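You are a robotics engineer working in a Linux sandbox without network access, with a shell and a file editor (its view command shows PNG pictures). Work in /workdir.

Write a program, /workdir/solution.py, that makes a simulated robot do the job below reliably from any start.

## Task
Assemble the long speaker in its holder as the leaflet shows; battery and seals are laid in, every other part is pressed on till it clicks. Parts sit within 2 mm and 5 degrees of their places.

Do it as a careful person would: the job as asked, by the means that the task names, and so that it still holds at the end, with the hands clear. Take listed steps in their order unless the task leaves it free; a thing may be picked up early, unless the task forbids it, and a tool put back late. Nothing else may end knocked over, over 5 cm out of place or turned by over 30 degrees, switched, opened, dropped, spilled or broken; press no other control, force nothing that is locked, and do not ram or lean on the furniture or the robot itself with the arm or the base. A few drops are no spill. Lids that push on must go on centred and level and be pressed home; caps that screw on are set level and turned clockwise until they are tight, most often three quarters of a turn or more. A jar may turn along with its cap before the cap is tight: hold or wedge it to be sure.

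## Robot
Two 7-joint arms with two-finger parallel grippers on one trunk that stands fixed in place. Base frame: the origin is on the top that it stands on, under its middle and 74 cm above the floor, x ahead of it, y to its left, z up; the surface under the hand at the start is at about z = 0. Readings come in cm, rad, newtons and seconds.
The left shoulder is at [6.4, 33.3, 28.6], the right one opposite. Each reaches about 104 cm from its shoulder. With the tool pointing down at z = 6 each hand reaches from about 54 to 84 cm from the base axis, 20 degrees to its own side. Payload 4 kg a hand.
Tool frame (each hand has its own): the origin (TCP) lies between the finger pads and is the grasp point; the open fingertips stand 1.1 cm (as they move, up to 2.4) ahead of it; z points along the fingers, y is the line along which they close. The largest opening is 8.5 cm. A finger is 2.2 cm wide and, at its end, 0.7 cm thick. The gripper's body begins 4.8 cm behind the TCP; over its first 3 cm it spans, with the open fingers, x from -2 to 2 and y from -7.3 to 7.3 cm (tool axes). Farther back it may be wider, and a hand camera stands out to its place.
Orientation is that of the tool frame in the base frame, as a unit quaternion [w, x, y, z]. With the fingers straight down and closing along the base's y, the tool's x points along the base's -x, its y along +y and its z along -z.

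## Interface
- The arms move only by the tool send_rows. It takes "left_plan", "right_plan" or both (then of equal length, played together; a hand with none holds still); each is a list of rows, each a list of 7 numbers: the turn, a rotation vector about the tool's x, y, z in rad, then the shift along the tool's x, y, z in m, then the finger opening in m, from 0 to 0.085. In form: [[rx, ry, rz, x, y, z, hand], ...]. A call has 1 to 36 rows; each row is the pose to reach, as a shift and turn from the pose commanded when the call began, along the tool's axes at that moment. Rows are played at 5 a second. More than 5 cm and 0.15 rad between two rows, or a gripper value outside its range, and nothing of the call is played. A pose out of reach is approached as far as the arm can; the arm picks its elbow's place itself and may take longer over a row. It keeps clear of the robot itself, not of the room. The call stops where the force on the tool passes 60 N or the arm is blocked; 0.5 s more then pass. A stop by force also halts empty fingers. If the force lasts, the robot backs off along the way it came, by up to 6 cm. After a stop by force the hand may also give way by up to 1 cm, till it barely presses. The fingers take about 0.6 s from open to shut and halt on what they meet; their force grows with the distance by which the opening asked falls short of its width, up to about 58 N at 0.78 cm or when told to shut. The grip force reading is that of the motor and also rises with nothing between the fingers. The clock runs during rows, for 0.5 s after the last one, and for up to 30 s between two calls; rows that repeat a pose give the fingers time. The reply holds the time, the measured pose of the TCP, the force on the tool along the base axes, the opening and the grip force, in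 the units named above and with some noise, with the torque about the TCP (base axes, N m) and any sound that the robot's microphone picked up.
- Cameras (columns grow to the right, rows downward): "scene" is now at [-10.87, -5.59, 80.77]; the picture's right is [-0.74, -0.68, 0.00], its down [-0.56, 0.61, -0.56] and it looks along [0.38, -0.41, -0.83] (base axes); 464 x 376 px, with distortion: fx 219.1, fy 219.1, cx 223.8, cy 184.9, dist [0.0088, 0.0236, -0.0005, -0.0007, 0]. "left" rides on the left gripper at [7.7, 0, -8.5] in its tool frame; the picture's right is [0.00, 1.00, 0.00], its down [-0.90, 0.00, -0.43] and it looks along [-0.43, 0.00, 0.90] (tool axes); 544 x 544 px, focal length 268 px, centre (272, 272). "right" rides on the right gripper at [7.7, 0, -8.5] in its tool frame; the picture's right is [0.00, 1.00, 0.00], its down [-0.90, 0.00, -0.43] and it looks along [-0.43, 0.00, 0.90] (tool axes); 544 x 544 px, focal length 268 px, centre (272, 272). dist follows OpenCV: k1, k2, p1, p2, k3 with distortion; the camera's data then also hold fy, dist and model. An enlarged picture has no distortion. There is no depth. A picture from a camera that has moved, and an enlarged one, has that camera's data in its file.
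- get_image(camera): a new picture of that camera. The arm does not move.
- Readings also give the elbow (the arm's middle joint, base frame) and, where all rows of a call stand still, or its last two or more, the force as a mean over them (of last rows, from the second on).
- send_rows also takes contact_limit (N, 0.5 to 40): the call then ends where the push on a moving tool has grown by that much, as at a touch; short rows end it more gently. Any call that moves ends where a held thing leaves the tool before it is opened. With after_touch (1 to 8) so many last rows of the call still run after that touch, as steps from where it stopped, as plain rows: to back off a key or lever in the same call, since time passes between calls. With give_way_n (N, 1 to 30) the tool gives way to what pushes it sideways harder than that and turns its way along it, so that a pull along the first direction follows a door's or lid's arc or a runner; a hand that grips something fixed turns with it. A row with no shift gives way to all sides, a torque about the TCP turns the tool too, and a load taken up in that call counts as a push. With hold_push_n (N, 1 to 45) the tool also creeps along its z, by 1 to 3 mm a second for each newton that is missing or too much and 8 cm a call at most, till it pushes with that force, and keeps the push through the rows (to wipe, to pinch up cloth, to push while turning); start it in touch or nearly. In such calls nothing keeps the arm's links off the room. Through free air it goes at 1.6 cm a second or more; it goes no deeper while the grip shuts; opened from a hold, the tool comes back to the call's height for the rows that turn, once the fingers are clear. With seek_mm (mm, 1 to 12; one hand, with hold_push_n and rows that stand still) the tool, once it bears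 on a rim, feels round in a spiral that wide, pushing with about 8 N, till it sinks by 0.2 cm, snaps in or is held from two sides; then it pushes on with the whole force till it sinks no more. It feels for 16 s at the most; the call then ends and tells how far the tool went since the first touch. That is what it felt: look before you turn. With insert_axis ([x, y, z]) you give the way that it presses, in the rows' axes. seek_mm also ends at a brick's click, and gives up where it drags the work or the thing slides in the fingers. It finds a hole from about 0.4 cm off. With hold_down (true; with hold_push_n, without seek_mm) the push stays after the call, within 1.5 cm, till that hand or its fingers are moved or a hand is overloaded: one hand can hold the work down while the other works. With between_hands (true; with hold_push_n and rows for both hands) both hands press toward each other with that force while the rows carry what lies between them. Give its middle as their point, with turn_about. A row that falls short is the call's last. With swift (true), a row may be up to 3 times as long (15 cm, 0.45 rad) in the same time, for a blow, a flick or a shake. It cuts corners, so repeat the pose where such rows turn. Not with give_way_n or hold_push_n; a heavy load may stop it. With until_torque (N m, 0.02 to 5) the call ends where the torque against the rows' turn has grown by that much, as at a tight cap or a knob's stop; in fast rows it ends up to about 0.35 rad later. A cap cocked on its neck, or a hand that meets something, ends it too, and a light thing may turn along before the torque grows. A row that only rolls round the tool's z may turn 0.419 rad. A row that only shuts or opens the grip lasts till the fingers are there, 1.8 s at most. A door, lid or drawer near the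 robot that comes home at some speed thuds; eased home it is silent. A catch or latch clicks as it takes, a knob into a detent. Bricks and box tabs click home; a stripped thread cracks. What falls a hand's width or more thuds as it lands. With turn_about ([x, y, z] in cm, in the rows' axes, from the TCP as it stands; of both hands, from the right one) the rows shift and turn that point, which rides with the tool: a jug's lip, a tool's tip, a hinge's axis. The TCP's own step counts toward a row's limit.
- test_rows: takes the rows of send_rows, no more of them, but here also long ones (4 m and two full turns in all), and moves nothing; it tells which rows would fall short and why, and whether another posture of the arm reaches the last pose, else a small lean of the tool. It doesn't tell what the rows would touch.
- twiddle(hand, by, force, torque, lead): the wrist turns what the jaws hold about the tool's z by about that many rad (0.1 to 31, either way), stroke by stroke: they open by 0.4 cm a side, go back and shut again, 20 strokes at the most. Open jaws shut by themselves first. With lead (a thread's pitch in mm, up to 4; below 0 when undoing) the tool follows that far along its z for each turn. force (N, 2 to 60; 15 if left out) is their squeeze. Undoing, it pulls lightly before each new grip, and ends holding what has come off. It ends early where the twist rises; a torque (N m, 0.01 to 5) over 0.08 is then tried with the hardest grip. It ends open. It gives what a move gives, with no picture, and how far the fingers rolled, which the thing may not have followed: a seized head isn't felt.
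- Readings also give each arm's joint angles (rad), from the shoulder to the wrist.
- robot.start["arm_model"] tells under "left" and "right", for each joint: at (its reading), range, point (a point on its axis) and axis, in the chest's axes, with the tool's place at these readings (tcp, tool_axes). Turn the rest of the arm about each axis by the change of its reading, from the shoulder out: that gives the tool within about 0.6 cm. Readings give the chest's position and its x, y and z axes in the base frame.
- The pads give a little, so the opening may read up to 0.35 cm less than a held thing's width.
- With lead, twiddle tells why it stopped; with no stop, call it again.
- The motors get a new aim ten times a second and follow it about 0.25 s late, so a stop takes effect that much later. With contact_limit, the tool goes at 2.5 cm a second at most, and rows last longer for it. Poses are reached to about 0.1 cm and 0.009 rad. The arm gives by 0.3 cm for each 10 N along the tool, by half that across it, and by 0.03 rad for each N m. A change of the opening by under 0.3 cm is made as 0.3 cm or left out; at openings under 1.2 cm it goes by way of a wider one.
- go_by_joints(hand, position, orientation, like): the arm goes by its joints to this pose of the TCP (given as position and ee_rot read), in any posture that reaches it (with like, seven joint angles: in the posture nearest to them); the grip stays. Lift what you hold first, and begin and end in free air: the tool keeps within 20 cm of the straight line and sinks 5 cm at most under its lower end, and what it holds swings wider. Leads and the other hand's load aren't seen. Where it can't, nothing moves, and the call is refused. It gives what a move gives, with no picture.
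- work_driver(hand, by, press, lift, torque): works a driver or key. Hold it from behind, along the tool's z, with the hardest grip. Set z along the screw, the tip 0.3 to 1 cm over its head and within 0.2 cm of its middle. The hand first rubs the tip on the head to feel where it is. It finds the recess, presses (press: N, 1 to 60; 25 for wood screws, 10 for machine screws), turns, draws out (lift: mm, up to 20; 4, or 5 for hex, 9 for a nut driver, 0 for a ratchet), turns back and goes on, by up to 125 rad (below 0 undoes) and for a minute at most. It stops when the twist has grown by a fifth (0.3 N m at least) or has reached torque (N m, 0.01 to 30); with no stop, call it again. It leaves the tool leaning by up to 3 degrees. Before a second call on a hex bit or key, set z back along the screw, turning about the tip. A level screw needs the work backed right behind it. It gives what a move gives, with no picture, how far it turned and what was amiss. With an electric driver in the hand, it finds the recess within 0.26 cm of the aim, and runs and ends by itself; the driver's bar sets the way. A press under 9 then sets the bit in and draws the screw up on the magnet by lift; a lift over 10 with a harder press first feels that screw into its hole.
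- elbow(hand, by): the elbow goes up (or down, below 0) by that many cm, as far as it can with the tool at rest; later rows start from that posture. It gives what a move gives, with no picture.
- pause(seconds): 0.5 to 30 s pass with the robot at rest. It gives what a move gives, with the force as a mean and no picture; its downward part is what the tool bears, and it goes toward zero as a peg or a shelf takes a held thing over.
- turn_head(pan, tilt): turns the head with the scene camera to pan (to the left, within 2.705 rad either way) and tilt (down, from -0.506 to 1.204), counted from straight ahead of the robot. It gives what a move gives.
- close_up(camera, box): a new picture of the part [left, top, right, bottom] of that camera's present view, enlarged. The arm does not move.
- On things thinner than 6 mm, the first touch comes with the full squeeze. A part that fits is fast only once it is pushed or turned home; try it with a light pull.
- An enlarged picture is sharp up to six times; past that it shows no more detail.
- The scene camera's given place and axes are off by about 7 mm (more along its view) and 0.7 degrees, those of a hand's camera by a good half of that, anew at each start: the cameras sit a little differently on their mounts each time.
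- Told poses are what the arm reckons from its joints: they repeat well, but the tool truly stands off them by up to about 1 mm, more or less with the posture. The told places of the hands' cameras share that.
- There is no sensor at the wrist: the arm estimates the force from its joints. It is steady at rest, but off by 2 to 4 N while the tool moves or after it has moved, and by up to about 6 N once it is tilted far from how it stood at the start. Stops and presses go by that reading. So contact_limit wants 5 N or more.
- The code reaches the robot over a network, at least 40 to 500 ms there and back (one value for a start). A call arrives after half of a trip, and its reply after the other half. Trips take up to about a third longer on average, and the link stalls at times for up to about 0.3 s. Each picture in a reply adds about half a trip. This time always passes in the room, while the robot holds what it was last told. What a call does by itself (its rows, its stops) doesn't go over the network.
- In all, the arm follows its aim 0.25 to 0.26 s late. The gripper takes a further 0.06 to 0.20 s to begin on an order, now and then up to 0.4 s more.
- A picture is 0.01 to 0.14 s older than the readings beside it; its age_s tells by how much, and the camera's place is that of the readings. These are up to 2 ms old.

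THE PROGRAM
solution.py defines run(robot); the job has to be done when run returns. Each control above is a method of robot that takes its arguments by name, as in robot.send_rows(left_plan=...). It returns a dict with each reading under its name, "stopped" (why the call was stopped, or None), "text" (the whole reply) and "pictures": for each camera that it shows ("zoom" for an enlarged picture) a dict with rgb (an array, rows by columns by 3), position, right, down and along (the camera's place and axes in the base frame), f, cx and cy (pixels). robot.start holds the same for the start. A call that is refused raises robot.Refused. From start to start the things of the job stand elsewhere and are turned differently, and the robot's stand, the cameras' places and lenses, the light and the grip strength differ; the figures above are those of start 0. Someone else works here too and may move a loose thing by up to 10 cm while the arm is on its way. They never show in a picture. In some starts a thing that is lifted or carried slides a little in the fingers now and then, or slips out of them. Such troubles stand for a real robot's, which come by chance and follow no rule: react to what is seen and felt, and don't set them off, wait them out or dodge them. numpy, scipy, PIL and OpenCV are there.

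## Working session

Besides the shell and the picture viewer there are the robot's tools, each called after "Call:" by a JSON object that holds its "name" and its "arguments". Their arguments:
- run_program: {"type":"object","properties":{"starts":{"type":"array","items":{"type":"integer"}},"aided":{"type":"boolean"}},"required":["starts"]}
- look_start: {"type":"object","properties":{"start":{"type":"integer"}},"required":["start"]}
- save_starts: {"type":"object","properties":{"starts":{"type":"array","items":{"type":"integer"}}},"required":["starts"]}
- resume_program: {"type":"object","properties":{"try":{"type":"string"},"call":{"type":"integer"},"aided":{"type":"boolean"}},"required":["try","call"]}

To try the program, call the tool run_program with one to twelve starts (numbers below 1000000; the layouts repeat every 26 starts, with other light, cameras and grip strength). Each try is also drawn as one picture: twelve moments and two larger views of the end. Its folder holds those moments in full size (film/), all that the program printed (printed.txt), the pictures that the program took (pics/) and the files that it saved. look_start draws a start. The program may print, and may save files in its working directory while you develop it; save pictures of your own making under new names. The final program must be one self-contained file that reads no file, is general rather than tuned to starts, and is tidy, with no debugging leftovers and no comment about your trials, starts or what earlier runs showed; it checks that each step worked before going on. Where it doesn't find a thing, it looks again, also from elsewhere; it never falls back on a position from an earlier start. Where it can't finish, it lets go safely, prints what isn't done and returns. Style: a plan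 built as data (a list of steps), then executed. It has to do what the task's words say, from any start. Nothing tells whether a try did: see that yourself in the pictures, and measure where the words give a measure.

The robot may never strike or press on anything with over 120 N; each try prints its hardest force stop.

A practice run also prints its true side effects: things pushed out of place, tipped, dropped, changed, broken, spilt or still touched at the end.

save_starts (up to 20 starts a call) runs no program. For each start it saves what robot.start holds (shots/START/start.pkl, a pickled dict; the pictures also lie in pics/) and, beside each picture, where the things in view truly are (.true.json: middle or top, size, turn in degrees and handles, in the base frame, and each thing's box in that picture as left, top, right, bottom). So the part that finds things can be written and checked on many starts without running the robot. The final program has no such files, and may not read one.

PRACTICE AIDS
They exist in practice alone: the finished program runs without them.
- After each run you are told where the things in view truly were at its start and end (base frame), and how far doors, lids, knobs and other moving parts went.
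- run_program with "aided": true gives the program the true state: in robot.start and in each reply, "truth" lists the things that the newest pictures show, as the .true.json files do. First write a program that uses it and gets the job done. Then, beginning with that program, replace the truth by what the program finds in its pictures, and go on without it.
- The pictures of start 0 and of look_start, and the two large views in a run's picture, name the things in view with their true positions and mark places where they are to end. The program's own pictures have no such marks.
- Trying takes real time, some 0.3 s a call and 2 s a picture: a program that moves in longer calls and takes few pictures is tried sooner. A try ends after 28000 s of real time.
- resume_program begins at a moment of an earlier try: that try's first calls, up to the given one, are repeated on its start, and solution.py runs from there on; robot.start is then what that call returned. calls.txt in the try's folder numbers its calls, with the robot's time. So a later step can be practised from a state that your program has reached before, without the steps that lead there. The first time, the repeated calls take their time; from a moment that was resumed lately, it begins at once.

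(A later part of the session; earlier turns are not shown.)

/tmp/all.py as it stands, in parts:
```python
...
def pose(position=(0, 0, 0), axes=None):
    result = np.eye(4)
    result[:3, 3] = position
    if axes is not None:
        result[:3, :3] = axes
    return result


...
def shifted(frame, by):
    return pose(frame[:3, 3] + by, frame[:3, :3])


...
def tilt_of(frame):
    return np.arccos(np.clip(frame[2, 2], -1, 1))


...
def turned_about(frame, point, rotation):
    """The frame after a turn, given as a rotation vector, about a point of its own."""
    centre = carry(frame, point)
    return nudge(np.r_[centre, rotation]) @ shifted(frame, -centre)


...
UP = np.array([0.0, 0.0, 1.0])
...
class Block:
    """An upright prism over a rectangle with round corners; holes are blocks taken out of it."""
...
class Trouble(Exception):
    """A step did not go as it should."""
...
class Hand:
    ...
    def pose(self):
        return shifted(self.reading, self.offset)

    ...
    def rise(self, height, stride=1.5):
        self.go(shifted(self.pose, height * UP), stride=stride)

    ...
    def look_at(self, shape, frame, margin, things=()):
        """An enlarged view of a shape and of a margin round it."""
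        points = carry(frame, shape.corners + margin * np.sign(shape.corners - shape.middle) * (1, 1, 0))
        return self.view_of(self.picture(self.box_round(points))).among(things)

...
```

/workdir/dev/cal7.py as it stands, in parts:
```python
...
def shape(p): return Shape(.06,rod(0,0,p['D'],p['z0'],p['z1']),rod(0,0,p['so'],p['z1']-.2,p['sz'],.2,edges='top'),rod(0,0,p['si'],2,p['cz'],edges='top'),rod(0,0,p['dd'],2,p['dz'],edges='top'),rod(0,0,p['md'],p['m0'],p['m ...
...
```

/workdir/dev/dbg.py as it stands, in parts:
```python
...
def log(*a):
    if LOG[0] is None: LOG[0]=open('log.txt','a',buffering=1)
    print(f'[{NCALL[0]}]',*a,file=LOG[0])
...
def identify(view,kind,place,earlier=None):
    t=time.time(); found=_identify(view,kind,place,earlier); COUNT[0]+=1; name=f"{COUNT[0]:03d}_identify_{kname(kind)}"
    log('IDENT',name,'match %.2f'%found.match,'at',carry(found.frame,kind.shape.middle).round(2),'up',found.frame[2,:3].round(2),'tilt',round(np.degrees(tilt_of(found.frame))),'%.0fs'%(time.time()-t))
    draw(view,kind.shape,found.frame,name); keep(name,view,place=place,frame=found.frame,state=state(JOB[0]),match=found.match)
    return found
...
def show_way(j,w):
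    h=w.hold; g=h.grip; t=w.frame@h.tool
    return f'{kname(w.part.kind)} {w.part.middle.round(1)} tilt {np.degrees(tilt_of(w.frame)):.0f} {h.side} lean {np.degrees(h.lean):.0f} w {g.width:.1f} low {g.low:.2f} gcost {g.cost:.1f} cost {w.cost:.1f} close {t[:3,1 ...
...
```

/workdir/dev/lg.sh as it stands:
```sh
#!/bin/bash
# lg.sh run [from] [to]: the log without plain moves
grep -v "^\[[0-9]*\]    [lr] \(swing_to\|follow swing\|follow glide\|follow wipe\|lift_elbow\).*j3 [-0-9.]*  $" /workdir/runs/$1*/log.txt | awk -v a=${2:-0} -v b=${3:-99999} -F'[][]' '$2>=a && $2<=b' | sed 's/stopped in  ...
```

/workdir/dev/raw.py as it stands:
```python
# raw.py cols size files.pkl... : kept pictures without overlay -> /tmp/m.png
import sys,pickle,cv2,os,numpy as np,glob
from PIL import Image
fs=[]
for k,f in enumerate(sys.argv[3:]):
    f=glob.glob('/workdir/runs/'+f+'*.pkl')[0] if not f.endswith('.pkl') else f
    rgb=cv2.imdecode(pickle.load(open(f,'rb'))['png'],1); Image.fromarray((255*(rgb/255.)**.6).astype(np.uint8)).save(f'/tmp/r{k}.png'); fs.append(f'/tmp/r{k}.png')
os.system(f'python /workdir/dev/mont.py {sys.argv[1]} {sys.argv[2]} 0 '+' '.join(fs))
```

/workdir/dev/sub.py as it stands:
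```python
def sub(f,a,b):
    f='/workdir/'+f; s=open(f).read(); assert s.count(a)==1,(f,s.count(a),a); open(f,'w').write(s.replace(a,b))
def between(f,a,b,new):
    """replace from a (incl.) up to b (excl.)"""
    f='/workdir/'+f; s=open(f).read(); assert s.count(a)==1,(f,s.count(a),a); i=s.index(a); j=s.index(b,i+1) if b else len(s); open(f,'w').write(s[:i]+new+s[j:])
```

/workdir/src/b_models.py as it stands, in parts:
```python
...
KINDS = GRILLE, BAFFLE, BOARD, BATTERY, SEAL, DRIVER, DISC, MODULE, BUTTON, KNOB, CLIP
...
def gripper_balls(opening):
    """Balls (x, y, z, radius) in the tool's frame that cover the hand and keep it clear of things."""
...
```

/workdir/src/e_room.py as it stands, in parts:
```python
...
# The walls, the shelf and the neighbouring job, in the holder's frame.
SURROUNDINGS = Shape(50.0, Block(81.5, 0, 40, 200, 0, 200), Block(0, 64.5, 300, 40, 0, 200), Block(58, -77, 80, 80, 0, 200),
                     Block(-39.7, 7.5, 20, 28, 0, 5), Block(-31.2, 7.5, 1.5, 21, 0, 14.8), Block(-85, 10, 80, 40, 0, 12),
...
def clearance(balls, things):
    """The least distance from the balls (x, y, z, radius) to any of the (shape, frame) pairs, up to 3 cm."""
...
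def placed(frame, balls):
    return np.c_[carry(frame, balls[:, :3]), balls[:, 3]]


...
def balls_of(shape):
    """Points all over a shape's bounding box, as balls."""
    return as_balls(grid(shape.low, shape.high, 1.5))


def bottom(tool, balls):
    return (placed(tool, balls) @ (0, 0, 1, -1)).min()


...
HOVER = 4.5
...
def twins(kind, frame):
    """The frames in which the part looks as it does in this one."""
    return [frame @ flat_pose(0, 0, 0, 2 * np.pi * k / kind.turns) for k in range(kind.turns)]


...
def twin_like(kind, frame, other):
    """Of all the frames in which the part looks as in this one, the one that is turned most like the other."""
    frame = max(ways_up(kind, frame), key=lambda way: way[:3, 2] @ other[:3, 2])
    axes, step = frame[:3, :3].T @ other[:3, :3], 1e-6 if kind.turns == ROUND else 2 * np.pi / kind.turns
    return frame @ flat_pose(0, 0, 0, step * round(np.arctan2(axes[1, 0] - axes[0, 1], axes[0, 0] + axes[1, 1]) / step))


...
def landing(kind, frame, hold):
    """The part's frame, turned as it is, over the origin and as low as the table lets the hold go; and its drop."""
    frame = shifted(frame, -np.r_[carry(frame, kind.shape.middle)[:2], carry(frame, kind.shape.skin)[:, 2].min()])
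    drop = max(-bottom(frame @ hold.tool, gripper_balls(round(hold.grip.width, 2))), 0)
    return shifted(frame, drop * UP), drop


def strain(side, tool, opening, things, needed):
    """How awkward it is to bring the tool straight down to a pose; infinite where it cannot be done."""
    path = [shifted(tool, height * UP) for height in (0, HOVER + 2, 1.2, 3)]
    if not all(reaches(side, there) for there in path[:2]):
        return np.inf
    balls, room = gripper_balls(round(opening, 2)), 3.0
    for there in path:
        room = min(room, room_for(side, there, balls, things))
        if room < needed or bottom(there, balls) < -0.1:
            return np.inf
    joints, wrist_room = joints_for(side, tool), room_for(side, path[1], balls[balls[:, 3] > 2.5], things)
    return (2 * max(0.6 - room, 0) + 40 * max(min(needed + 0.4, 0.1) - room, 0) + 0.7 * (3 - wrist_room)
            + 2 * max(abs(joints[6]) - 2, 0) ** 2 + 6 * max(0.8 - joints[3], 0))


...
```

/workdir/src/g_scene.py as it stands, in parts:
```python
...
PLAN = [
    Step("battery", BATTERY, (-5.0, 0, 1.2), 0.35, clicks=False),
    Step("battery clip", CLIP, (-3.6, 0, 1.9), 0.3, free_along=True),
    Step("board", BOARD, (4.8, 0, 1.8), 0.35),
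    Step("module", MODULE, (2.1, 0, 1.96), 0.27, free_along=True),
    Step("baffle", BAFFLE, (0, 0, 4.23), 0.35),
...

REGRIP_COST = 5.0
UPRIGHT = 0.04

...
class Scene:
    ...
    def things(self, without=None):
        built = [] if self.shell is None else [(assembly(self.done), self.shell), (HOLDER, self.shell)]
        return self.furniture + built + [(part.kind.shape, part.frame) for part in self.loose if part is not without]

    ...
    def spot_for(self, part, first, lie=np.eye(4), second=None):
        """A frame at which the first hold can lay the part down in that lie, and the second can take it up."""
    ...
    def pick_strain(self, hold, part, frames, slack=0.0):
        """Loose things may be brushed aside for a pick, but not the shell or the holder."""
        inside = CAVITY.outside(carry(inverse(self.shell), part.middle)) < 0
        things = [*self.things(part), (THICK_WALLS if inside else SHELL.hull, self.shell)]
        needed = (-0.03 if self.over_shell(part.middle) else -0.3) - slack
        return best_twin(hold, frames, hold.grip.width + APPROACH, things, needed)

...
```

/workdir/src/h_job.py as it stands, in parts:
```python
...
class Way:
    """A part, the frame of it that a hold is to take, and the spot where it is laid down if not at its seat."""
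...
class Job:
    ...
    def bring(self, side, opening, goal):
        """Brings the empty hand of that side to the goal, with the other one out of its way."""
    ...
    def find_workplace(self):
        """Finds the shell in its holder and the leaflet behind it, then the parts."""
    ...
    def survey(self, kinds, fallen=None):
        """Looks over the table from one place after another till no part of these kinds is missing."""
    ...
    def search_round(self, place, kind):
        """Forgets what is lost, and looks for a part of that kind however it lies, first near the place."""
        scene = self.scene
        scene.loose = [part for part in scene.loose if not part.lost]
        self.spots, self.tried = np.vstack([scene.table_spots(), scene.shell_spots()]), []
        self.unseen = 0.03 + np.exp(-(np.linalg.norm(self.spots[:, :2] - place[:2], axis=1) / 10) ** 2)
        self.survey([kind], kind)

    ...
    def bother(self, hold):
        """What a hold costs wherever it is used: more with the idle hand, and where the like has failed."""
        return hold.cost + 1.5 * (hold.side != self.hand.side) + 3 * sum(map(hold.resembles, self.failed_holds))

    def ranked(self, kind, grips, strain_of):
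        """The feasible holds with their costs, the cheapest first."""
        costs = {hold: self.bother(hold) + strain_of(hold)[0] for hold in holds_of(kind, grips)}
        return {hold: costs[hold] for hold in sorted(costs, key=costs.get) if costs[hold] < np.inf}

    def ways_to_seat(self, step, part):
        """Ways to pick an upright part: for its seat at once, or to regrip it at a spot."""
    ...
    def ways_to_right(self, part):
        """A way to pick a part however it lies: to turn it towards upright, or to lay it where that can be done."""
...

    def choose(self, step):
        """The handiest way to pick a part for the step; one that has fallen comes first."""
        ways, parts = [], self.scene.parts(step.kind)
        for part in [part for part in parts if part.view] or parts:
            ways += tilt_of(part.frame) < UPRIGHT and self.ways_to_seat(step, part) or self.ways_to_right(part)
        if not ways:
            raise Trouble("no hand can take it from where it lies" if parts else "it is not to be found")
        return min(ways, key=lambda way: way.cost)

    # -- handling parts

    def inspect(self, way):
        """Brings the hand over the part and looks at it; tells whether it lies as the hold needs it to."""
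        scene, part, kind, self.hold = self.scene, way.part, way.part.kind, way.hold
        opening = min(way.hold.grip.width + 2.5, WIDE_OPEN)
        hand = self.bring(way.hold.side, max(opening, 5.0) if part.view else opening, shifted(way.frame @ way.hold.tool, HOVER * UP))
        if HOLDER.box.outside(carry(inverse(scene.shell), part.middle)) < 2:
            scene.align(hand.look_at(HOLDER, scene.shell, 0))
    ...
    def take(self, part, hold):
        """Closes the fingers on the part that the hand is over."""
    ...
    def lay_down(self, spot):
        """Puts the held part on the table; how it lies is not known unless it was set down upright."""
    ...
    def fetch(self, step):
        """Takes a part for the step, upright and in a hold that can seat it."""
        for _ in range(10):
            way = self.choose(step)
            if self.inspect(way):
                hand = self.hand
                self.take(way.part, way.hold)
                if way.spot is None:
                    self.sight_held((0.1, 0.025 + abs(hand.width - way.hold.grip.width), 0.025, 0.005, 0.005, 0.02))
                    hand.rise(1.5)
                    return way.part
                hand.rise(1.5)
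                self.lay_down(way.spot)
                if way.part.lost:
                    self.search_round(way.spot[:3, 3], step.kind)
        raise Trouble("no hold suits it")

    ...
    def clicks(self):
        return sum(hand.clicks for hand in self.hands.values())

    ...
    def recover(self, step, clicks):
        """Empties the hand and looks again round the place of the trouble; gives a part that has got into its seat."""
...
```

View /tmp/m.png

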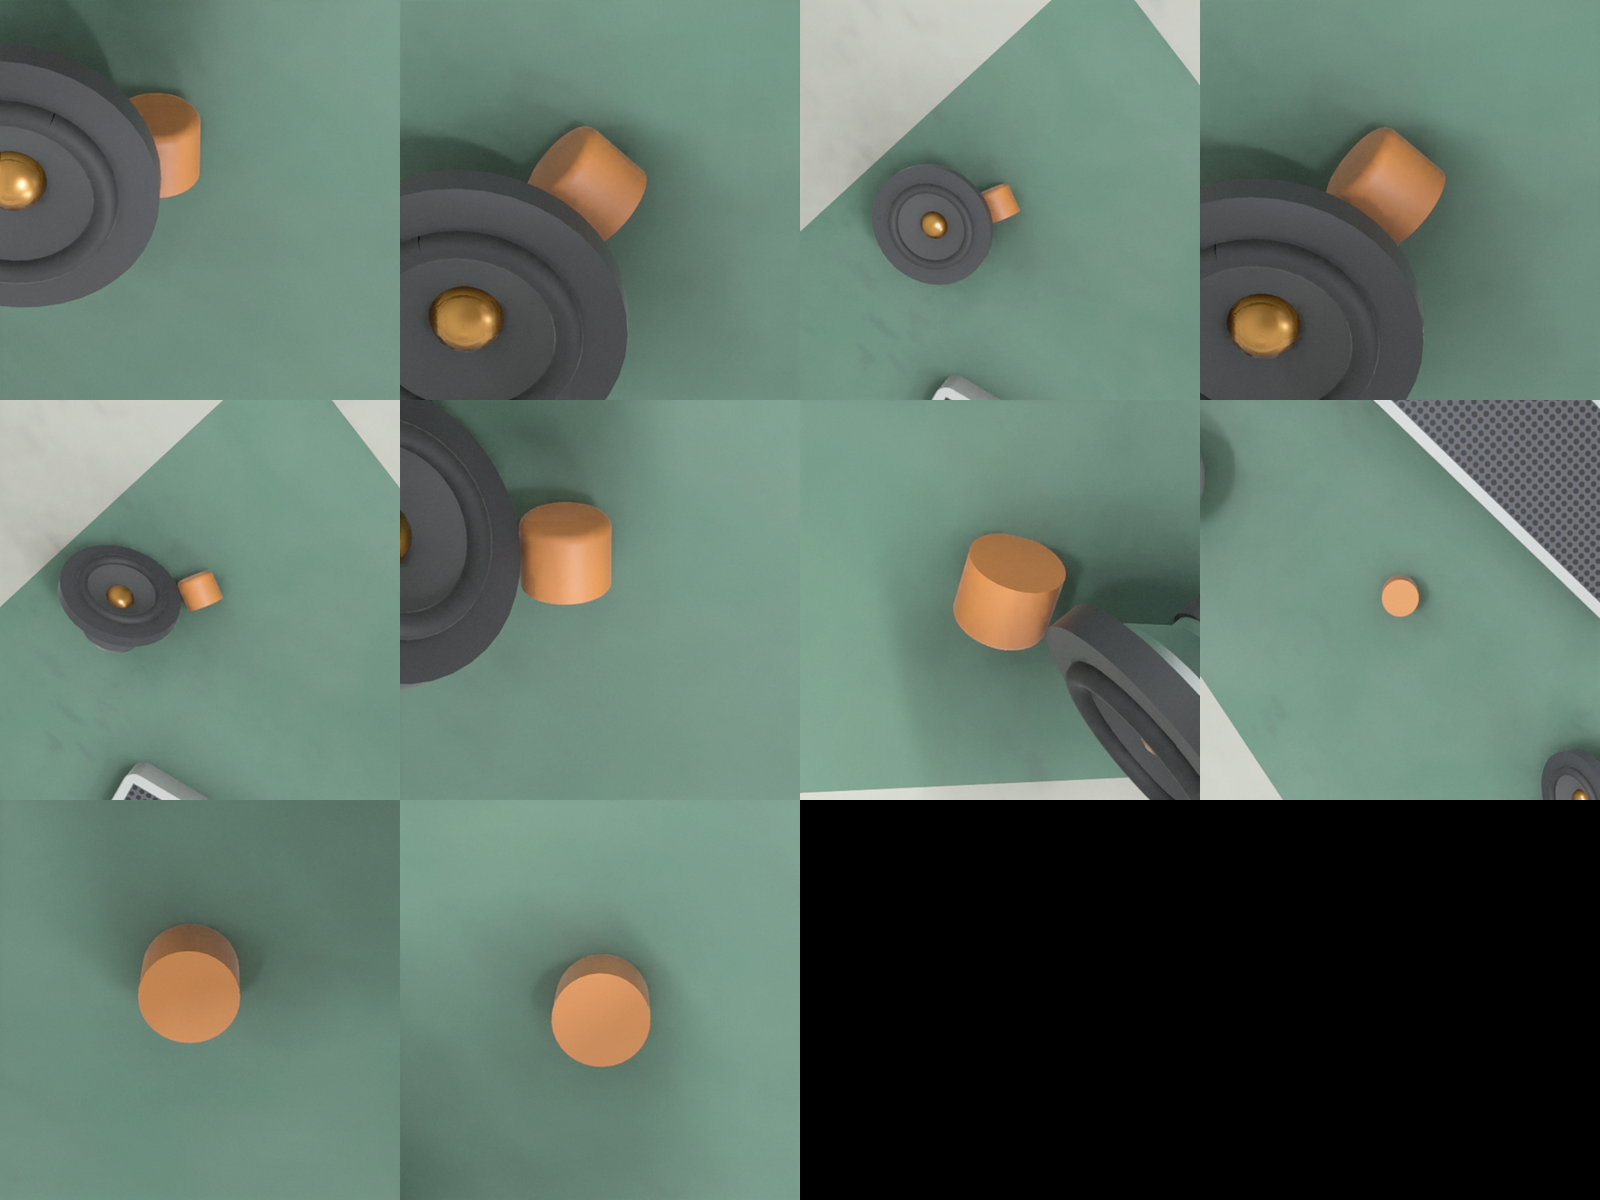

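```bash
cd /workdir && W=175 dev/lg.sh 046_start39 43 262 | grep -v "seen\|RECOG\|   [rl] \| [rl] follow\| [rl] set_op\|choose took\|FIT\|sight_held\|align"; echo; W=175 dev/lg.sh 046_start39 303 400 | grep -v "seen\|RECOG\| [rl] follow\| [rl] set_op\|choose took\|FIT\|sight_held\|align"
```

```text
[43] cwd /workdir/runs/046_start39
[43] TEST first driver 2 0.6
[43] INSPECT driver [ 39.9 -59.9 1.2] tilt 0 right lean 0 w 4.4 low 1.75 gcost 0.0 cost 0.0 close [-0.5 0.87 0. ]
[47] LOCATE 028_inspect_driver match 0.74 [-0.088 -0.266 -0.07 0.003 -0. 0. ] at [ 40.14 -59.84 -0.07] 120
[54] DROP [ 38.3 -61. 4.2]
[56] TROUBLE it is not between the fingers
[56] RECOVER 
[65] ROUND 030_round right [ 29. -62. 38.]
[66] IDENT 033_identify_driver match 0.75 at [ 38.36 -61.01 1.22] up [ 0. -0. 1.] tilt 0 7s
[66] INSPECT driver [ 38.4 -61. 1.2] tilt 0 right lean 15 w 4.4 low 1.75 gcost 0.0 cost 3.6 close [-0.95 0.31 -0. ]
[70] IDENT 035_identify_driver match 0.67 at [ 38.39 -61.05 1.21] up [0. 0. 1.] tilt 0 15s
[76] LAY_DOWN [ 41.3 -62. 0. ] tilt 0
[81] TEST battery clip 2 0.8
[81] INSPECT clip [ 19. -36.3 0.6] tilt 0 left lean -10 w 1.4 low 0.62 gcost 0.0 cost 8.5 close [ 0.72 -0.69 0. ] -> spot [ 37.2 -34. 0. ] tilt 0
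[87] FIND 037_calibrate_fingers match 0.75 [-0.915 -0.027 0.291 0.003 -0.002 -0.007] at [-0.91 -0.03 0.29] 0
[87] FIND 038_calibrate_fingers match 0.75 [ 0.001 -0.001 -0.003 -0. -0.001 -0.001] at [-0.91 -0.03 0.29] 0
[95] LOCATE 039_inspect_clip match 0.54 [-0.01 -0.038 0.031 0. 0. -0.006] at [ 18.95 -36.28 0.03] -44
[99] LAY_DOWN [ 37.2 -34. 0. ] tilt 0
[107] INSPECT clip [ 37.2 -34.1 0.6] tilt 0 right lean 0 w 1.4 low 0.62 gcost 0.0 cost 3.0 close [-0.26 -0.97 0. ]
[118] LOCATE 040_inspect_clip match 0.77 [ 0.012 -0.133 -0.023 -0. 0. 0.003] at [ 37.11 -34.07 -0.02] -105
[125] DROP [ 37.9 -34.3 3.6]
[127] TROUBLE it is not between the fingers
[127] RECOVER 
[137] ROUND 042_round right [ 32. -41. 38.]
[138] IDENT 045_identify_clip match 0.76 at [ 39.1 -29.69 0.65] up [ 0. -0. -1.] tilt 180 8s
[138] INSPECT clip [ 39.1 -29.7 0.7] tilt 180 right lean -15 w 2.9 low 0.32 gcost 0.6 cost 29.4 close [-0.78 -0.63 0. ] -> spot [ 37. -74.6 0.8] tilt 97
[142] IDENT 047_identify_clip match 0.77 at [ 39.13 -29.76 0.65] up [-0. -0. -1.] tilt 180 14s
[146] LAY_DOWN [ 37. -74.6 0.8] tilt 97
[163] ROUND 048_round right [ 29. -62. 38.]
[164] IDENT 051_identify_clip match 0.64 at [ 37.53 -74.19 0.7 ] up [ 1. 0. -0.] tilt 90 7s
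[164] INSPECT clip [ 37.5 -74.2 0.7] tilt 90 right lean -10 w 2.9 low 0.35 gcost 0.6 cost 7.6 close [ 0.81 -0.58 0. ] -> spot [ 37.3 -74.1 0.1] tilt 12
[168] IDENT 053_identify_clip match 0.59 at [ 37.51 -74.19 0.7 ] up [ 1. -0. 0.] tilt 90 12s
[172] LAY_DOWN [ 37.3 -74.1 0.1] tilt 12
[189] ROUND 054_round right [ 29. -62. 38.]
[190] IDENT 057_identify_clip match 0.65 at [ 37.39 -74.23 0.65] up [-0. -0. 1.] tilt 0 7s
[190] INSPECT clip [ 37.4 -74.2 0.7] tilt 0 right lean 15 w 1.4 low 0.62 gcost 0.0 cost 5.0 close [-0.58 -0.81 0. ]
[195] IDENT 059_identify_clip match 0.77 at [ 37.34 -74.25 0.65] up [-0. -0. 1.] tilt 0 11s
[201] LAY_DOWN [ 37.4 -70. 0. ] tilt 0
[206] TEST module 2 0.8
[206] INSPECT module [ 34.5 -25.9 0.5] tilt 0 right lean 0 w 2.4 low 0.03 gcost 0.0 cost 6.9 close [-0.84 -0.55 0. ] -> spot [ 37.2 -34. 0. ] tilt 0
[211] LOCATE 061_inspect_module match 0.73 [-0.204 0.017 -0.057 -0.001 -0. -0.013] at [ 34.67 -25.76 -0.06] -147
[215] LAY_DOWN [ 37.2 -34. 0. ] tilt 0
[223] INSPECT module [ 37.2 -34.1 0.5] tilt 0 right lean 0 w 1.4 low 0.03 gcost 0.0 cost 0.8 close [ 0.26 -0.97 0. ]
[227] LOCATE 062_inspect_module match 0.62 [-0.041 0.046 -0.004 -0.001 0.001 0. ] at [ 37.27 -34.1 -0. ] -165
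[234] DROP [ 38. -34. 3.7]
[236] TROUBLE it is not between the fingers
[236] RECOVER 
[246] ROUND 064_round right [ 32. -41. 38.]
[247] IDENT 067_identify_module match 0.74 at [ 41.01 -33.03 0.5 ] up [-0. 0. 1.] tilt 0 7s
[247] INSPECT module [ 41. -33. 0.5] tilt 0 right lean 15 w 1.4 low 0.03 gcost 0.0 cost 7.1 close [-0.27 0.96 -0. ]
[251] IDENT 069_identify_module match 0.71 at [ 41.03 -33.08 0.5 ] up [-0. -0. 1.] tilt 0 12s
[257] LAY_DOWN [ 37.2 -34. 0. ] tilt 0
[262] TEST knob 2 0.7
[262] INSPECT knob [ 16.3 -57. 0.8] tilt 0 right lean 5 w 2.0 low 0.40 gcost 0.0 cost 0.5 close [ 0.5 -0.87 0. ]

[303] TROUBLE there is no place to lay it down
[303] TROUBLE there is no place to lay it down
[303] TEST battery 2.5 0.8
[303] INSPECT battery [ 27.6 -30.4 0.8] tilt 0 right lean 10 w 2.2 low 0.80 gcost 0.0 cost 7.6 close [-0.98 0.19 0. ]
[304] TROUBLE it is not between the fingers
[304] RECOVER 
[313] ROUND 079_round right [ 23. -54. 38.]
[317] INSPECT battery [ 27.6 -30.4 0.8] tilt 0 right lean 10 w 2.2 low 0.80 gcost 0.0 cost 13.6 close [-0.98 0.19 0. ]
[322] LOCATE 085_inspect_battery match 0.73 [ 0.1 -0.308 0.037 -0. 0.001 0.002] at [ 27.96 -30.38 0.04] 79
[329] DROP [ 27.7 -33.1 7.6]
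[331] TROUBLE it is not between the fingers
[331] RECOVER 
[341] ROUND 087_round right [ 32. -41. 38.]
[344] IDENT 092_identify_battery match 0.74 at [ 27.88 -32.92 0.81] up [ 0. -0. 1.] tilt 0 7s
[344] INSPECT battery [ 27.9 -32.9 0.8] tilt 0 right lean -10 w 6.4 low 0.30 gcost 0.0 cost 15.1 close [-0.05 -1. -0. ] -> spot [ 45.3 -54. 0. ] tilt 0
[347] IDENT 094_identify_battery match 0.67 at [ 27.87 -32.91 0.81] up [0. 0. 1.] tilt 0 11s
[351] LAY_DOWN [ 45.3 -54. 0. ] tilt 0
[357] INSPECT battery [ 45.4 -53.9 0.8] tilt 0 right lean 0 w 2.2 low 0.80 gcost 0.0 cost 4.4 close [ 0.26 -0.97 0. ]
[361] LOCATE 095_inspect_battery match 0.68 [ 0.05 -0.036 0.011 -0. -0.001 -0.004] at [ 45.43 -53.96 0.01] 15
[367] LAY_DOWN [ 45.3 -54. 0. ] tilt 0
```

```bash
cd /workdir && W=175 dev/lg.sh 046_start40 30 89 | grep -v "seen\|RECOG\| [rl] follow\| [rl] set_op\|choose took\|FIT\|sight_held\|align"; echo; W=175 dev/lg.sh 046_start40 200 470 | grep -v "seen\|RECOG\| [rl] follow\| [rl] set_op\|choose took\|FIT\|sight_held\|align"
```

```text
[33] ROUND 018_round right [ 19. -68. 38.]
[35] cwd /workdir/runs/046_start40
[35] TEST bass disc 2 0.8
[35] INSPECT bass_disc [ 47.4 -50.1 0.8] tilt 0 right lean 0 w 2.2 low 1.00 gcost 0.0 cost 0.0 close [ 1. -0. 0.]
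[39] LOCATE 022_inspect_bass_disc match 0.00 [-0.003 -0.109 0.001 -0. -0. -0. ] at [ 47.43 -50.2 0. ] 0
[39] TROUBLE it is no longer where it was
[39] RECOVER 
[48] ROUND 023_round right [ 37. -54. 38.]
[49] IDENT 026_identify_bass_disc match 0.75 at [ 40.71 -46.72 0.8 ] up [-0. -0. 1.] tilt 0 7s
[49] INSPECT bass_disc [ 40.7 -46.7 0.8] tilt 0 right lean 15 w 2.2 low 1.00 gcost 0.0 cost 3.8 close [-0.97 -0.26 0. ]
[54] IDENT 028_identify_bass_disc match 0.69 at [ 40.84 -46.57 0.79] up [-0. -0. 1.] tilt 0 12s
[61] DROP [ 41.6 -49. 4.8]
[63] TROUBLE it is not between the fingers
[63] RECOVER 
[73] ROUND 030_round right [ 32. -41. 38.]
[74] IDENT 033_identify_bass_disc match 0.73 at [ 41.67 -52.91 0.8 ] up [0. 0. 1.] tilt 0 7s
[74] INSPECT bass_disc [ 41.7 -52.9 0.8] tilt 0 right lean 0 w 2.2 low 1.00 gcost 0.0 cost 6.0 close [-0.77 0.64 0. ]
[78] IDENT 035_identify_bass_disc match 0.67 at [ 41.83 -52.73 0.79] up [ 0. -0. 1.] tilt 0 12s
[84] LAY_DOWN [ 40.8 -52.1 0. ] tilt 0
[89] TEST button 2 0.7
[89] INSPECT button [ 34.5 -80.6 0.6] tilt 0 right lean 0 w 1.4 low 0.25 gcost 0.0 cost 0.0 close [-0.26 0.97 0. ]

[201] TEST board 3 0.7
[201] INSPECT board [ 17.6 -34.7 2.2] tilt 0 left lean -5 w 1.6 low 0.96 gcost 0.0 cost 9.4 close [ 0.49 -0.87 0. ] -> spot [ 24.7 -20.1 0. ] tilt 0
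[207] FIND 081_calibrate_fingers match 0.77 [ 0.13 -0.041 -0.004 -0.007 -0.002 0.001] at [ 0.13 -0.04 -0. ] 0
[207] FIND 082_calibrate_fingers match 0.78 [-0.001 -0. -0.003 -0.001 -0.001 -0.001] at [ 0.13 -0.04 -0.01] 0
[214] LOCATE 083_inspect_board match 0.74 [-0.053 0.189 0.011 0. 0.001 -0.001] at [ 17.73 -34.53 0.01] -61
[218] LAY_DOWN [ 24.7 -20.1 0. ] tilt 0
[223] INSPECT board [ 24.7 -20.2 2.2] tilt 0 right lean -5 w 1.6 low 0.96 gcost 0.0 cost 3.7 close [ 0.26 -0.97 0. ]
[235] LOCATE 084_inspect_board match 0.65 [-0.011 -0.067 -0.013 -0. -0.001 0.005] at [ 24.66 -20.18 -0.01] -75
[242] DROP [ 25.1 -20. 4.5]
[244] TROUBLE it is not between the fingers
[244] RECOVER 
[254] ROUND 086_round right [ 33. -33. 38.]
[255] IDENT 089_identify_board match 0.69 at [ 25.67 -20.09 2.18] up [0. 0. 1.] tilt 0 14s
[255] INSPECT board [ 25.7 -20.1 2.2] tilt 0 right lean 5 w 1.6 low 0.96 gcost 0.0 cost 3.5 close [-0.29 0.96 -0. ]
[259] IDENT 091_identify_board match 0.73 at [ 25.79 -19.87 2.17] up [-0. 0. 1.] tilt 0 19s
[265] LAY_DOWN [ 24.8 -20.2 0. ] tilt 0
[270] TEST first seal 3 0.7
[270] INSPECT seal [ 9. -67.1 0.2] tilt 0 right lean 0 w 0.7 low -0.06 gcost 0.0 cost 0.0 close [0.26 0.97 0. ]
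[276] LOCATE 093_inspect_seal match 0.82 [ 0.1 0.051 -0.038 -0. 0. -0. ] at [ 8.97 -67.01 -0.04] 75
[283] DROP [ 7.6 -66.7 5. ]
[285] TROUBLE it is not between the fingers
[285] RECOVER 
[294] ROUND 095_round right [ 16. -58. 38.]
[295] IDENT 098_identify_seal match 0.78 at [ 4.08 -64.69 0.2 ] up [-0. 0. 1.] tilt 0 7s
[295] INSPECT seal [ 4.1 -64.7 0.2] tilt 0 right lean 0 w 0.7 low -0.06 gcost 0.0 cost 0.0 close [-0.44 -0.9 0. ]
[300] IDENT 100_identify_seal match 0.82 at [ 3.86 -64.62 0.2 ] up [-0. -0. 1.] tilt 0 14s
[306] LAY_DOWN [ 12.8 -60.2 0. ] tilt 0
[312] TEST first driver 3 0
[312] INSPECT driver [ 23. -55.5 1.2] tilt 0 right lean 5 w 4.4 low 1.75 gcost 0.0 cost 0.4 close [-0.71 0.71 0. ]
[316] LOCATE 102_inspect_driver match 0.72 [ 0.077 -0.011 -0.052 0.001 -0. 0. ] at [ 22.98 -55.45 -0.05] 135
[322] DROP [ 23. -55.5 4.5]
[324] TROUBLE it is not between the fingers
[324] RECOVER 
[334] ROUND 104_round right [ 16. -58. 38.]
[335] IDENT 107_identify_driver match 0.70 at [ 17.77 -51.48 1.23] up [-0. 0. -1.] tilt 180 8s
[335] INSPECT driver [ 17.8 -51.5 1.2] tilt 180 right lean -20 w 2.2 low 1.35 gcost 0.0 cost 28.3 close [ 0.42 -0.91 -0. ] -> spot [ 20.1 -65.2 2.3] tilt 92
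[339] IDENT 109_identify_driver match 0.63 at [ 17.47 -51.54 1.23] up [-0. -0. -1.] tilt 180 11s
[343] LAY_DOWN [ 20.1 -65.2 2.3] tilt 92
[359] ROUND 110_round right [ 19. -68. 38.]
[360] IDENT 113_identify_driver match 0.60 at [ 20.69 -65.03 1.58] up [0.86 0.1 0.5 ] tilt 60 6s
[360] INSPECT driver [ 20.7 -65. 1.6] tilt 60 right lean 0 w 4.4 low 0.05 gcost 0.7 cost 5.8 close [ 0.9 -0.43 0. ] -> spot [ 20.8 -64.2 0. ] tilt 0
[364] IDENT 115_identify_driver match 0.60 at [ 20.6 -65.03 1.57] up [0.86 0.1 0.5 ] tilt 60 11s
[368] LAY_DOWN [ 20.8 -64.2 0. ] tilt 0
[377] INSPECT driver [ 31. -74.9 1.2] tilt 0 right lean -10 w 4.4 low 1.75 gcost 0.0 cost 2.7 close [0. 1. 0.]
[384] LOCATE 116_inspect_driver match 0.28 [-0.019 0.06 -0.012 0. 0. -0. ] at [ 30.89 -74.92 -0.01] 90
[384] TROUBLE it is no longer where it was
[384] RECOVER 
[393] ROUND 117_round right [ 29. -62. 38.]
[394] IDENT 120_identify_driver match 0.67 at [ 31.8 -75.18 1.57] up [ 0.84 -0.15 0.52] tilt 59 6s
[394] INSPECT driver [ 31.8 -75.2 1.6] tilt 59 right lean 0 w 4.4 low 0.05 gcost 0.7 cost 6.2 close [0.38 0.92 0. ] -> spot [ 28.8 -72.1 0. ] tilt 0
[398] IDENT 122_identify_driver match 0.59 at [ 31.69 -75.24 1.56] up [ 0.47 -0.72 0.51] tilt 59 12s
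[402] LAY_DOWN [ 28.8 -72.1 0. ] tilt 0
[411] INSPECT driver [ 21. -64.1 1.2] tilt 0 right lean 5 w 4.4 low 1.75 gcost 0.0 cost 6.4 close [-0.47 0.88 0. ]
[416] LOCATE 123_inspect_driver match 0.73 [ 0.023 0.083 -0.066 0.001 0. 0. ] at [ 20.88 -64.14 -0.07] 118
[422] LAY_DOWN [ 20.8 -64.2 0. ] tilt 0
[427] TEST grille 3 0.7
[427] INSPECT grille [ 35.7 -61.6 0.8] tilt 0 right lean 0 w 5.6 low 0.40 gcost 0.0 cost 0.0 close [-0.95 -0.31 0. ]
[431] LOCATE 125_inspect_grille match 0.85 [ 0.047 0.119 -0.053 0. 0. 0.001] at [ 35.61 -61.58 -0.05] 108
[438] DROP [ 36.2 -63.2 5.1]
[440] TROUBLE it is not between the fingers
[440] RECOVER 
[451] ROUND 127_round right [ 29. -62. 38.]
[452] IDENT 130_identify_grille match 0.82 at [ 36.21 -64.67 0.8 ] up [-0. 0. 1.] tilt 0 8s
[452] INSPECT grille [ 36.2 -64.7 0.8] tilt 0 right lean 15 w 5.6 low 0.40 gcost 0.0 cost 5.7 close [ 0.92 0.4 -0. ]
[456] IDENT 132_identify_grille match 0.81 at [ 36.3 -64.57 0.78] up [ 0. -0. 1.] tilt 0 12s
[462] LAY_DOWN [ 12.8 -76.2 0. ] tilt 0
```

```bash
cd /workdir
python - <<'EOF'
import sys; sys.path.insert(0,'dev')
from sub import *
sub('src/e_room.py','Block(58, -77, 80, 80, 0, 200)','Block(42, -79, 80, 80, 0, 200)')
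sub('src/e_room.py','''            + 2 * max(abs(joints[6]) - 2, 0) ** 2 + 6 * max(0.8 - joints[3], 0))''','''            + 2 * max(abs(joints[6]) - 2, 0) ** 2 + 6 * max(0.8 - joints[3], 0) + 5 * max(abs(joints[0]) - 1.7, 0))''')
sub('src/e_room.py','''    drop = max(-bottom(frame @ hold.tool, gripper_balls(round(hold.grip.width, 2))), 0)
''','''    drop = -min(0, *(bottom(frame @ hold.tool, gripper_balls(round(hold.grip.width + more, 2))) for more in (0, 1.0)))
''')
sub('src/h_job.py','''+ 3 * sum(map(hold.resembles, self.failed_holds))''','''+ 1.2 * sum(map(hold.resembles, self.failed_holds)) ** 2''')
between('src/h_job.py','    def choose(self, step):','    # -- handling parts','''    def ways_to_clear(self, part):
        """Ways to take a neighbour away that lies close to the part."""
        scene, ways, balls = self.scene, [], placed(part.frame, balls_of(part.kind.shape))
        for other in scene.loose:
            if other is not part and other.view is None and clearance(balls, [(other.kind.shape, other.frame)]) < 2:
                frames = twins(other.kind, other.frame)
                picking = self.ranked(other.kind, other.kind.grips, lambda hold: scene.pick_strain(hold, other, frames))
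                ways += [Way(CLEARING_COST + picking[hold], other, scene.pick_strain(hold, other, frames)[1], hold, spot)
                         for hold in list(picking)[:2] if (spot := scene.spot_for(other, hold)) is not None]
        return ways

    def choose(self, step):
        """The handiest way to get on with a part for the step; one that has fallen comes first."""
        ways, parts = [], self.scene.parts(step.kind)
        for part in [part for part in parts if part.view] or parts:
            ways += tilt_of(part.frame) < UPRIGHT and self.ways_to_seat(step, part) or self.ways_to_right(part)
            ways += self.ways_to_clear(part)
        if not ways:
            raise Trouble("no hand can take it from where it lies" if parts else "it is not to be found")
        return min(ways, key=lambda way: way.cost)

''')
sub('src/h_job.py','self.search_round(way.spot[:3, 3], step.kind)','self.search_round(way.spot[:3, 3], way.part.kind)')
sub('src/g_scene.py','REGRIP_COST = 5.0\n','REGRIP_COST, CLEARING_COST = 5.0, 20.0\n')
EOF
cat > dev/tort2.py <<'EOF'

# practice only: turn knob and button over, to see their ends
def turning(robot):
    job=Job(robot); job.find_workplace(); job.survey(KINDS)
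    for name in ('knob','button'):
        step=next(s for s in PLAN if s.name==name); kind=step.kind; object.__setattr__(kind,'reversible',False)
        for n in range(4):
            try:
                if not job.scene.parts(kind): job.search_round(job.hand.pose[:3,3],kind)
                part=job.scene.parts(kind)[0]
                if tilt_of(part.frame)<1:
                    part.frame=turned_about(part.frame,kind.shape.middle,np.array([np.pi,0,0]))
                elif n and tilt_of(part.frame)<2.2 and part.frame[:3,2]@last<0:
                    part.frame=turned_about(part.frame,kind.shape.middle,np.pi*UP)
                way=job.ways_to_right(part)[0]; log('TURN',name,n,show_way(job,way))
                hand=job.bring(way.hold.side,5.0,shifted(way.frame@way.hold.tool,HOVER*UP)); job.hold=way.hold
                view=hand.look_at(kind.shape,way.frame,1.0,job.scene.things(part))
                found=identify(view,kind,part.middle).frame
                if found[:3,2]@way.frame[:3,2]<0: found=turned_about(found,kind.shape.middle,np.pi*found[:3,0])
                part.frame=twin_like(kind,found,way.frame); job.take(part,way.hold); hand.rise(1.5); job.lay_down(way.spot); last=way.spot[:3,2]
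                part.lost=True; job.search_round(way.spot[:3,3],kind)
            except Trouble as e:
                log('TROUBLE',e); job.recover(step,job.clicks())
_run=turning
EOF
dev/build.sh dev/dbg.py dev/tort2.py
```

```text
2292 solution.py
```

Call:
{"name": "run_program", "arguments": {"starts": [37,34]}}

```text
start 37: the program ran to its end; ended at 353 s after 130 calls; force stops 0; side effects: none; picture: runs/047_start37/film.png
truly, at the start (base frame, cm): battery pack middle [6.5, -14.5, 0.8], turned -107.0 degrees; orange seal middle [9.1, -65.8, 0.2], turned -44.0 degrees; orange seal middle [36.4, -61.3, 0.2], turned 10.0 degrees; circuit board middle [26.5, -23.1, 2.2], turned -116.0 degrees; red wireless module middle [19.5, -16.2, 0.5], turned 89.0 degrees; black baffle middle [42.0, -22.4, 0.9], turned -63.0 degrees; bar driver middle [53.5, -66.0, 1.3], turned 40.0 degrees; ribbed volume knob middle [37.9, -54.1, 0.8], turned -92.0 degrees; long grille middle [16.4, -35.8, 0.8], turned -97.0 degrees; leaflet middle [62.9, -40.0, 13.3], turned -90.0 degrees; header card middle [36.5, -8.8, 7.4], turned -180.0 degrees; short divider middle [43.6, 0.8, 2.1], turned -180.0 degrees; long divider middle [36.5, -5.6, 2.1], turned -180.0 degrees; small red speaker middle [44.5, 10.0, 3.4], turned -86.0 degrees; price card middle [30.0, -2.4, 2.4], turned -180.0 degrees; long grey shell middle [29.0, -40.0, 2.8], turned -90.0 degrees
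truly, at the end (base frame, cm): battery pack middle [6.5, -14.5, 0.8], turned -107.0 degrees; orange seal middle [9.1, -65.8, 0.2], turned -44.0 degrees; orange seal middle [36.4, -61.3, 0.2], turned 10.0 degrees; white battery clip middle [21.1, -52.1, 0.7], turned 77.0 degrees; circuit board middle [26.5, -23.1, 2.2], turned -116.0 degrees; red wireless module middle [19.5, -16.2, 0.5], turned 89.0 degrees; black baffle middle [42.0, -22.4, 0.9], turned -63.0 degrees; bar driver middle [25.5, -60.4, 1.3], turned -158.0 degrees; bar driver middle [53.5, -66.0, 1.3], turned 40.0 degrees; silver bass disc middle [12.8, -54.6, 0.8], turned 0.0 degrees; ribbed volume knob middle [41.0, -52.2, 1.0], turned -169.0 degrees; orange power button middle [27.7, -54.7, 0.6], turned -121.0 degrees; long grille middle [16.4, -35.8, 0.8], turned -97.0 degrees; long grey shell middle [29.0, -40.0, 2.8], turned -90.0 degrees; leaflet middle [62.9, -40.0, 13.3], turned -90.0 degrees
le "solution.py", line 2192, in wrapped
    try: return f(self,*a,**k)
                ~^^^^^^^^^^^^^
  File "solution.py", line 2084, in recover
    self.search_round(place, step.kind)
    ~~~~~~~~~~~~~~~~~^^^^^^^^^^^^^^^^^^
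  File "solution.py", line 1716, in search_round
    self.survey([kind], kind)
    ~~~~~~~~~~~^^^^^^^^^^^^^^
  File "solution.py", line 1708, in survey
    self.take_stock(self.bring(side, WIDE_OPEN, tool).look_round(), fallen)
                    ~~~~~~~~~~^^^^^^^^^^^^^^^^^^^^^^^
  File "solution.py", line 1663, in bring
    self.travel(hand, goal)
    ~~~~~~~~~~~^^^^^^^^^^^^
  File "solution.py", line 2219, in travel
    if not todo: return _travel(j,hand,goal)
                        ~~~~~~~^^^^^^^^^^^^^
  File "solution.py", line 1622, in travel
    raise Trouble(f"there is no way for the {hand.side} hand")
<run_path>.Trouble: there is no way for the right hand

real 395 calls 130

start 34: the program ran to its end; ended at 668 s after 251 calls; force stops 0; side effects: none; picture: runs/047_start34/film.png
truly, at the start (base frame, cm): battery pack middle [9.2, 5.3, 0.8], turned 124.0 degrees; orange seal middle [8.5, -6.0, 0.2], turned -70.0 degrees; white battery clip middle [15.5, 6.6, 0.7], turned 167.0 degrees; circuit board middle [24.6, 13.2, 2.2], turned 176.0 degrees; red wireless module middle [31.0, 7.2, 0.5], turned 143.0 degrees; black baffle middle [30.6, -8.2, 0.9], turned -103.0 degrees; bar driver middle [-6.5, -19.0, 1.3], turned -178.0 degrees; bar driver middle [19.0, -23.9, 1.3], turned -147.0 degrees; silver bass disc middle [28.9, -43.5, 0.8], turned 15.0 degrees; ribbed volume knob middle [2.6, -11.1, 0.8], turned -109.0 degrees; long grille middle [29.7, -27.8, 0.8], turned -107.0 degrees; leaflet middle [52.9, -10.0, 13.3], turned -90.0 degrees; header card middle [26.5, 21.2, 7.4], turned -180.0 degrees; long grey shell middle [19.0, -10.0, 2.8], turned -90.0 degrees
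truly, at the end (base frame, cm): battery pack middle [9.2, 5.3, 0.8], turned 124.0 degrees; orange seal middle [19.1, -49.0, 0.2], turned -60.0 degrees; orange seal middle [8.5, -6.0, 0.2], turned -70.0 degrees; white battery clip middle [15.5, 6.6, 0.7], turned 167.0 degrees; circuit board middle [24.6, 13.2, 2.2], turned 176.0 degrees; red wireless module middle [31.0, 7.2, 0.5], turned 143.0 degrees; black baffle middle [30.6, -8.2, 0.9], turned -103.0 degrees; bar driver middle [-6.5, -19.0, 1.3], turned -178.0 degrees; bar driver middle [19.0, -23.9, 1.3], turned -147.0 degrees; silver bass disc middle [28.9, -43.5, 0.8], turned 15.0 degrees; ribbed volume knob middle [-4.9, -50.0, 0.8], turned -145.0 degrees; orange power button middle [38.8, -45.9, 0.6], turned -98.0 degrees; long grille middle [29.7, -27.8, 0.8], turned -107.0 degrees; blue display tray middle [20.2, 47.0, 2.1], turned -90.0 degrees; small yellow speaker middle [34.5, 61.0, 3.4], turned -95.0 degrees; small blue speaker middle [34.5, 50.5, 3.4], turned -87.0 degrees
real 733 calls 251
```

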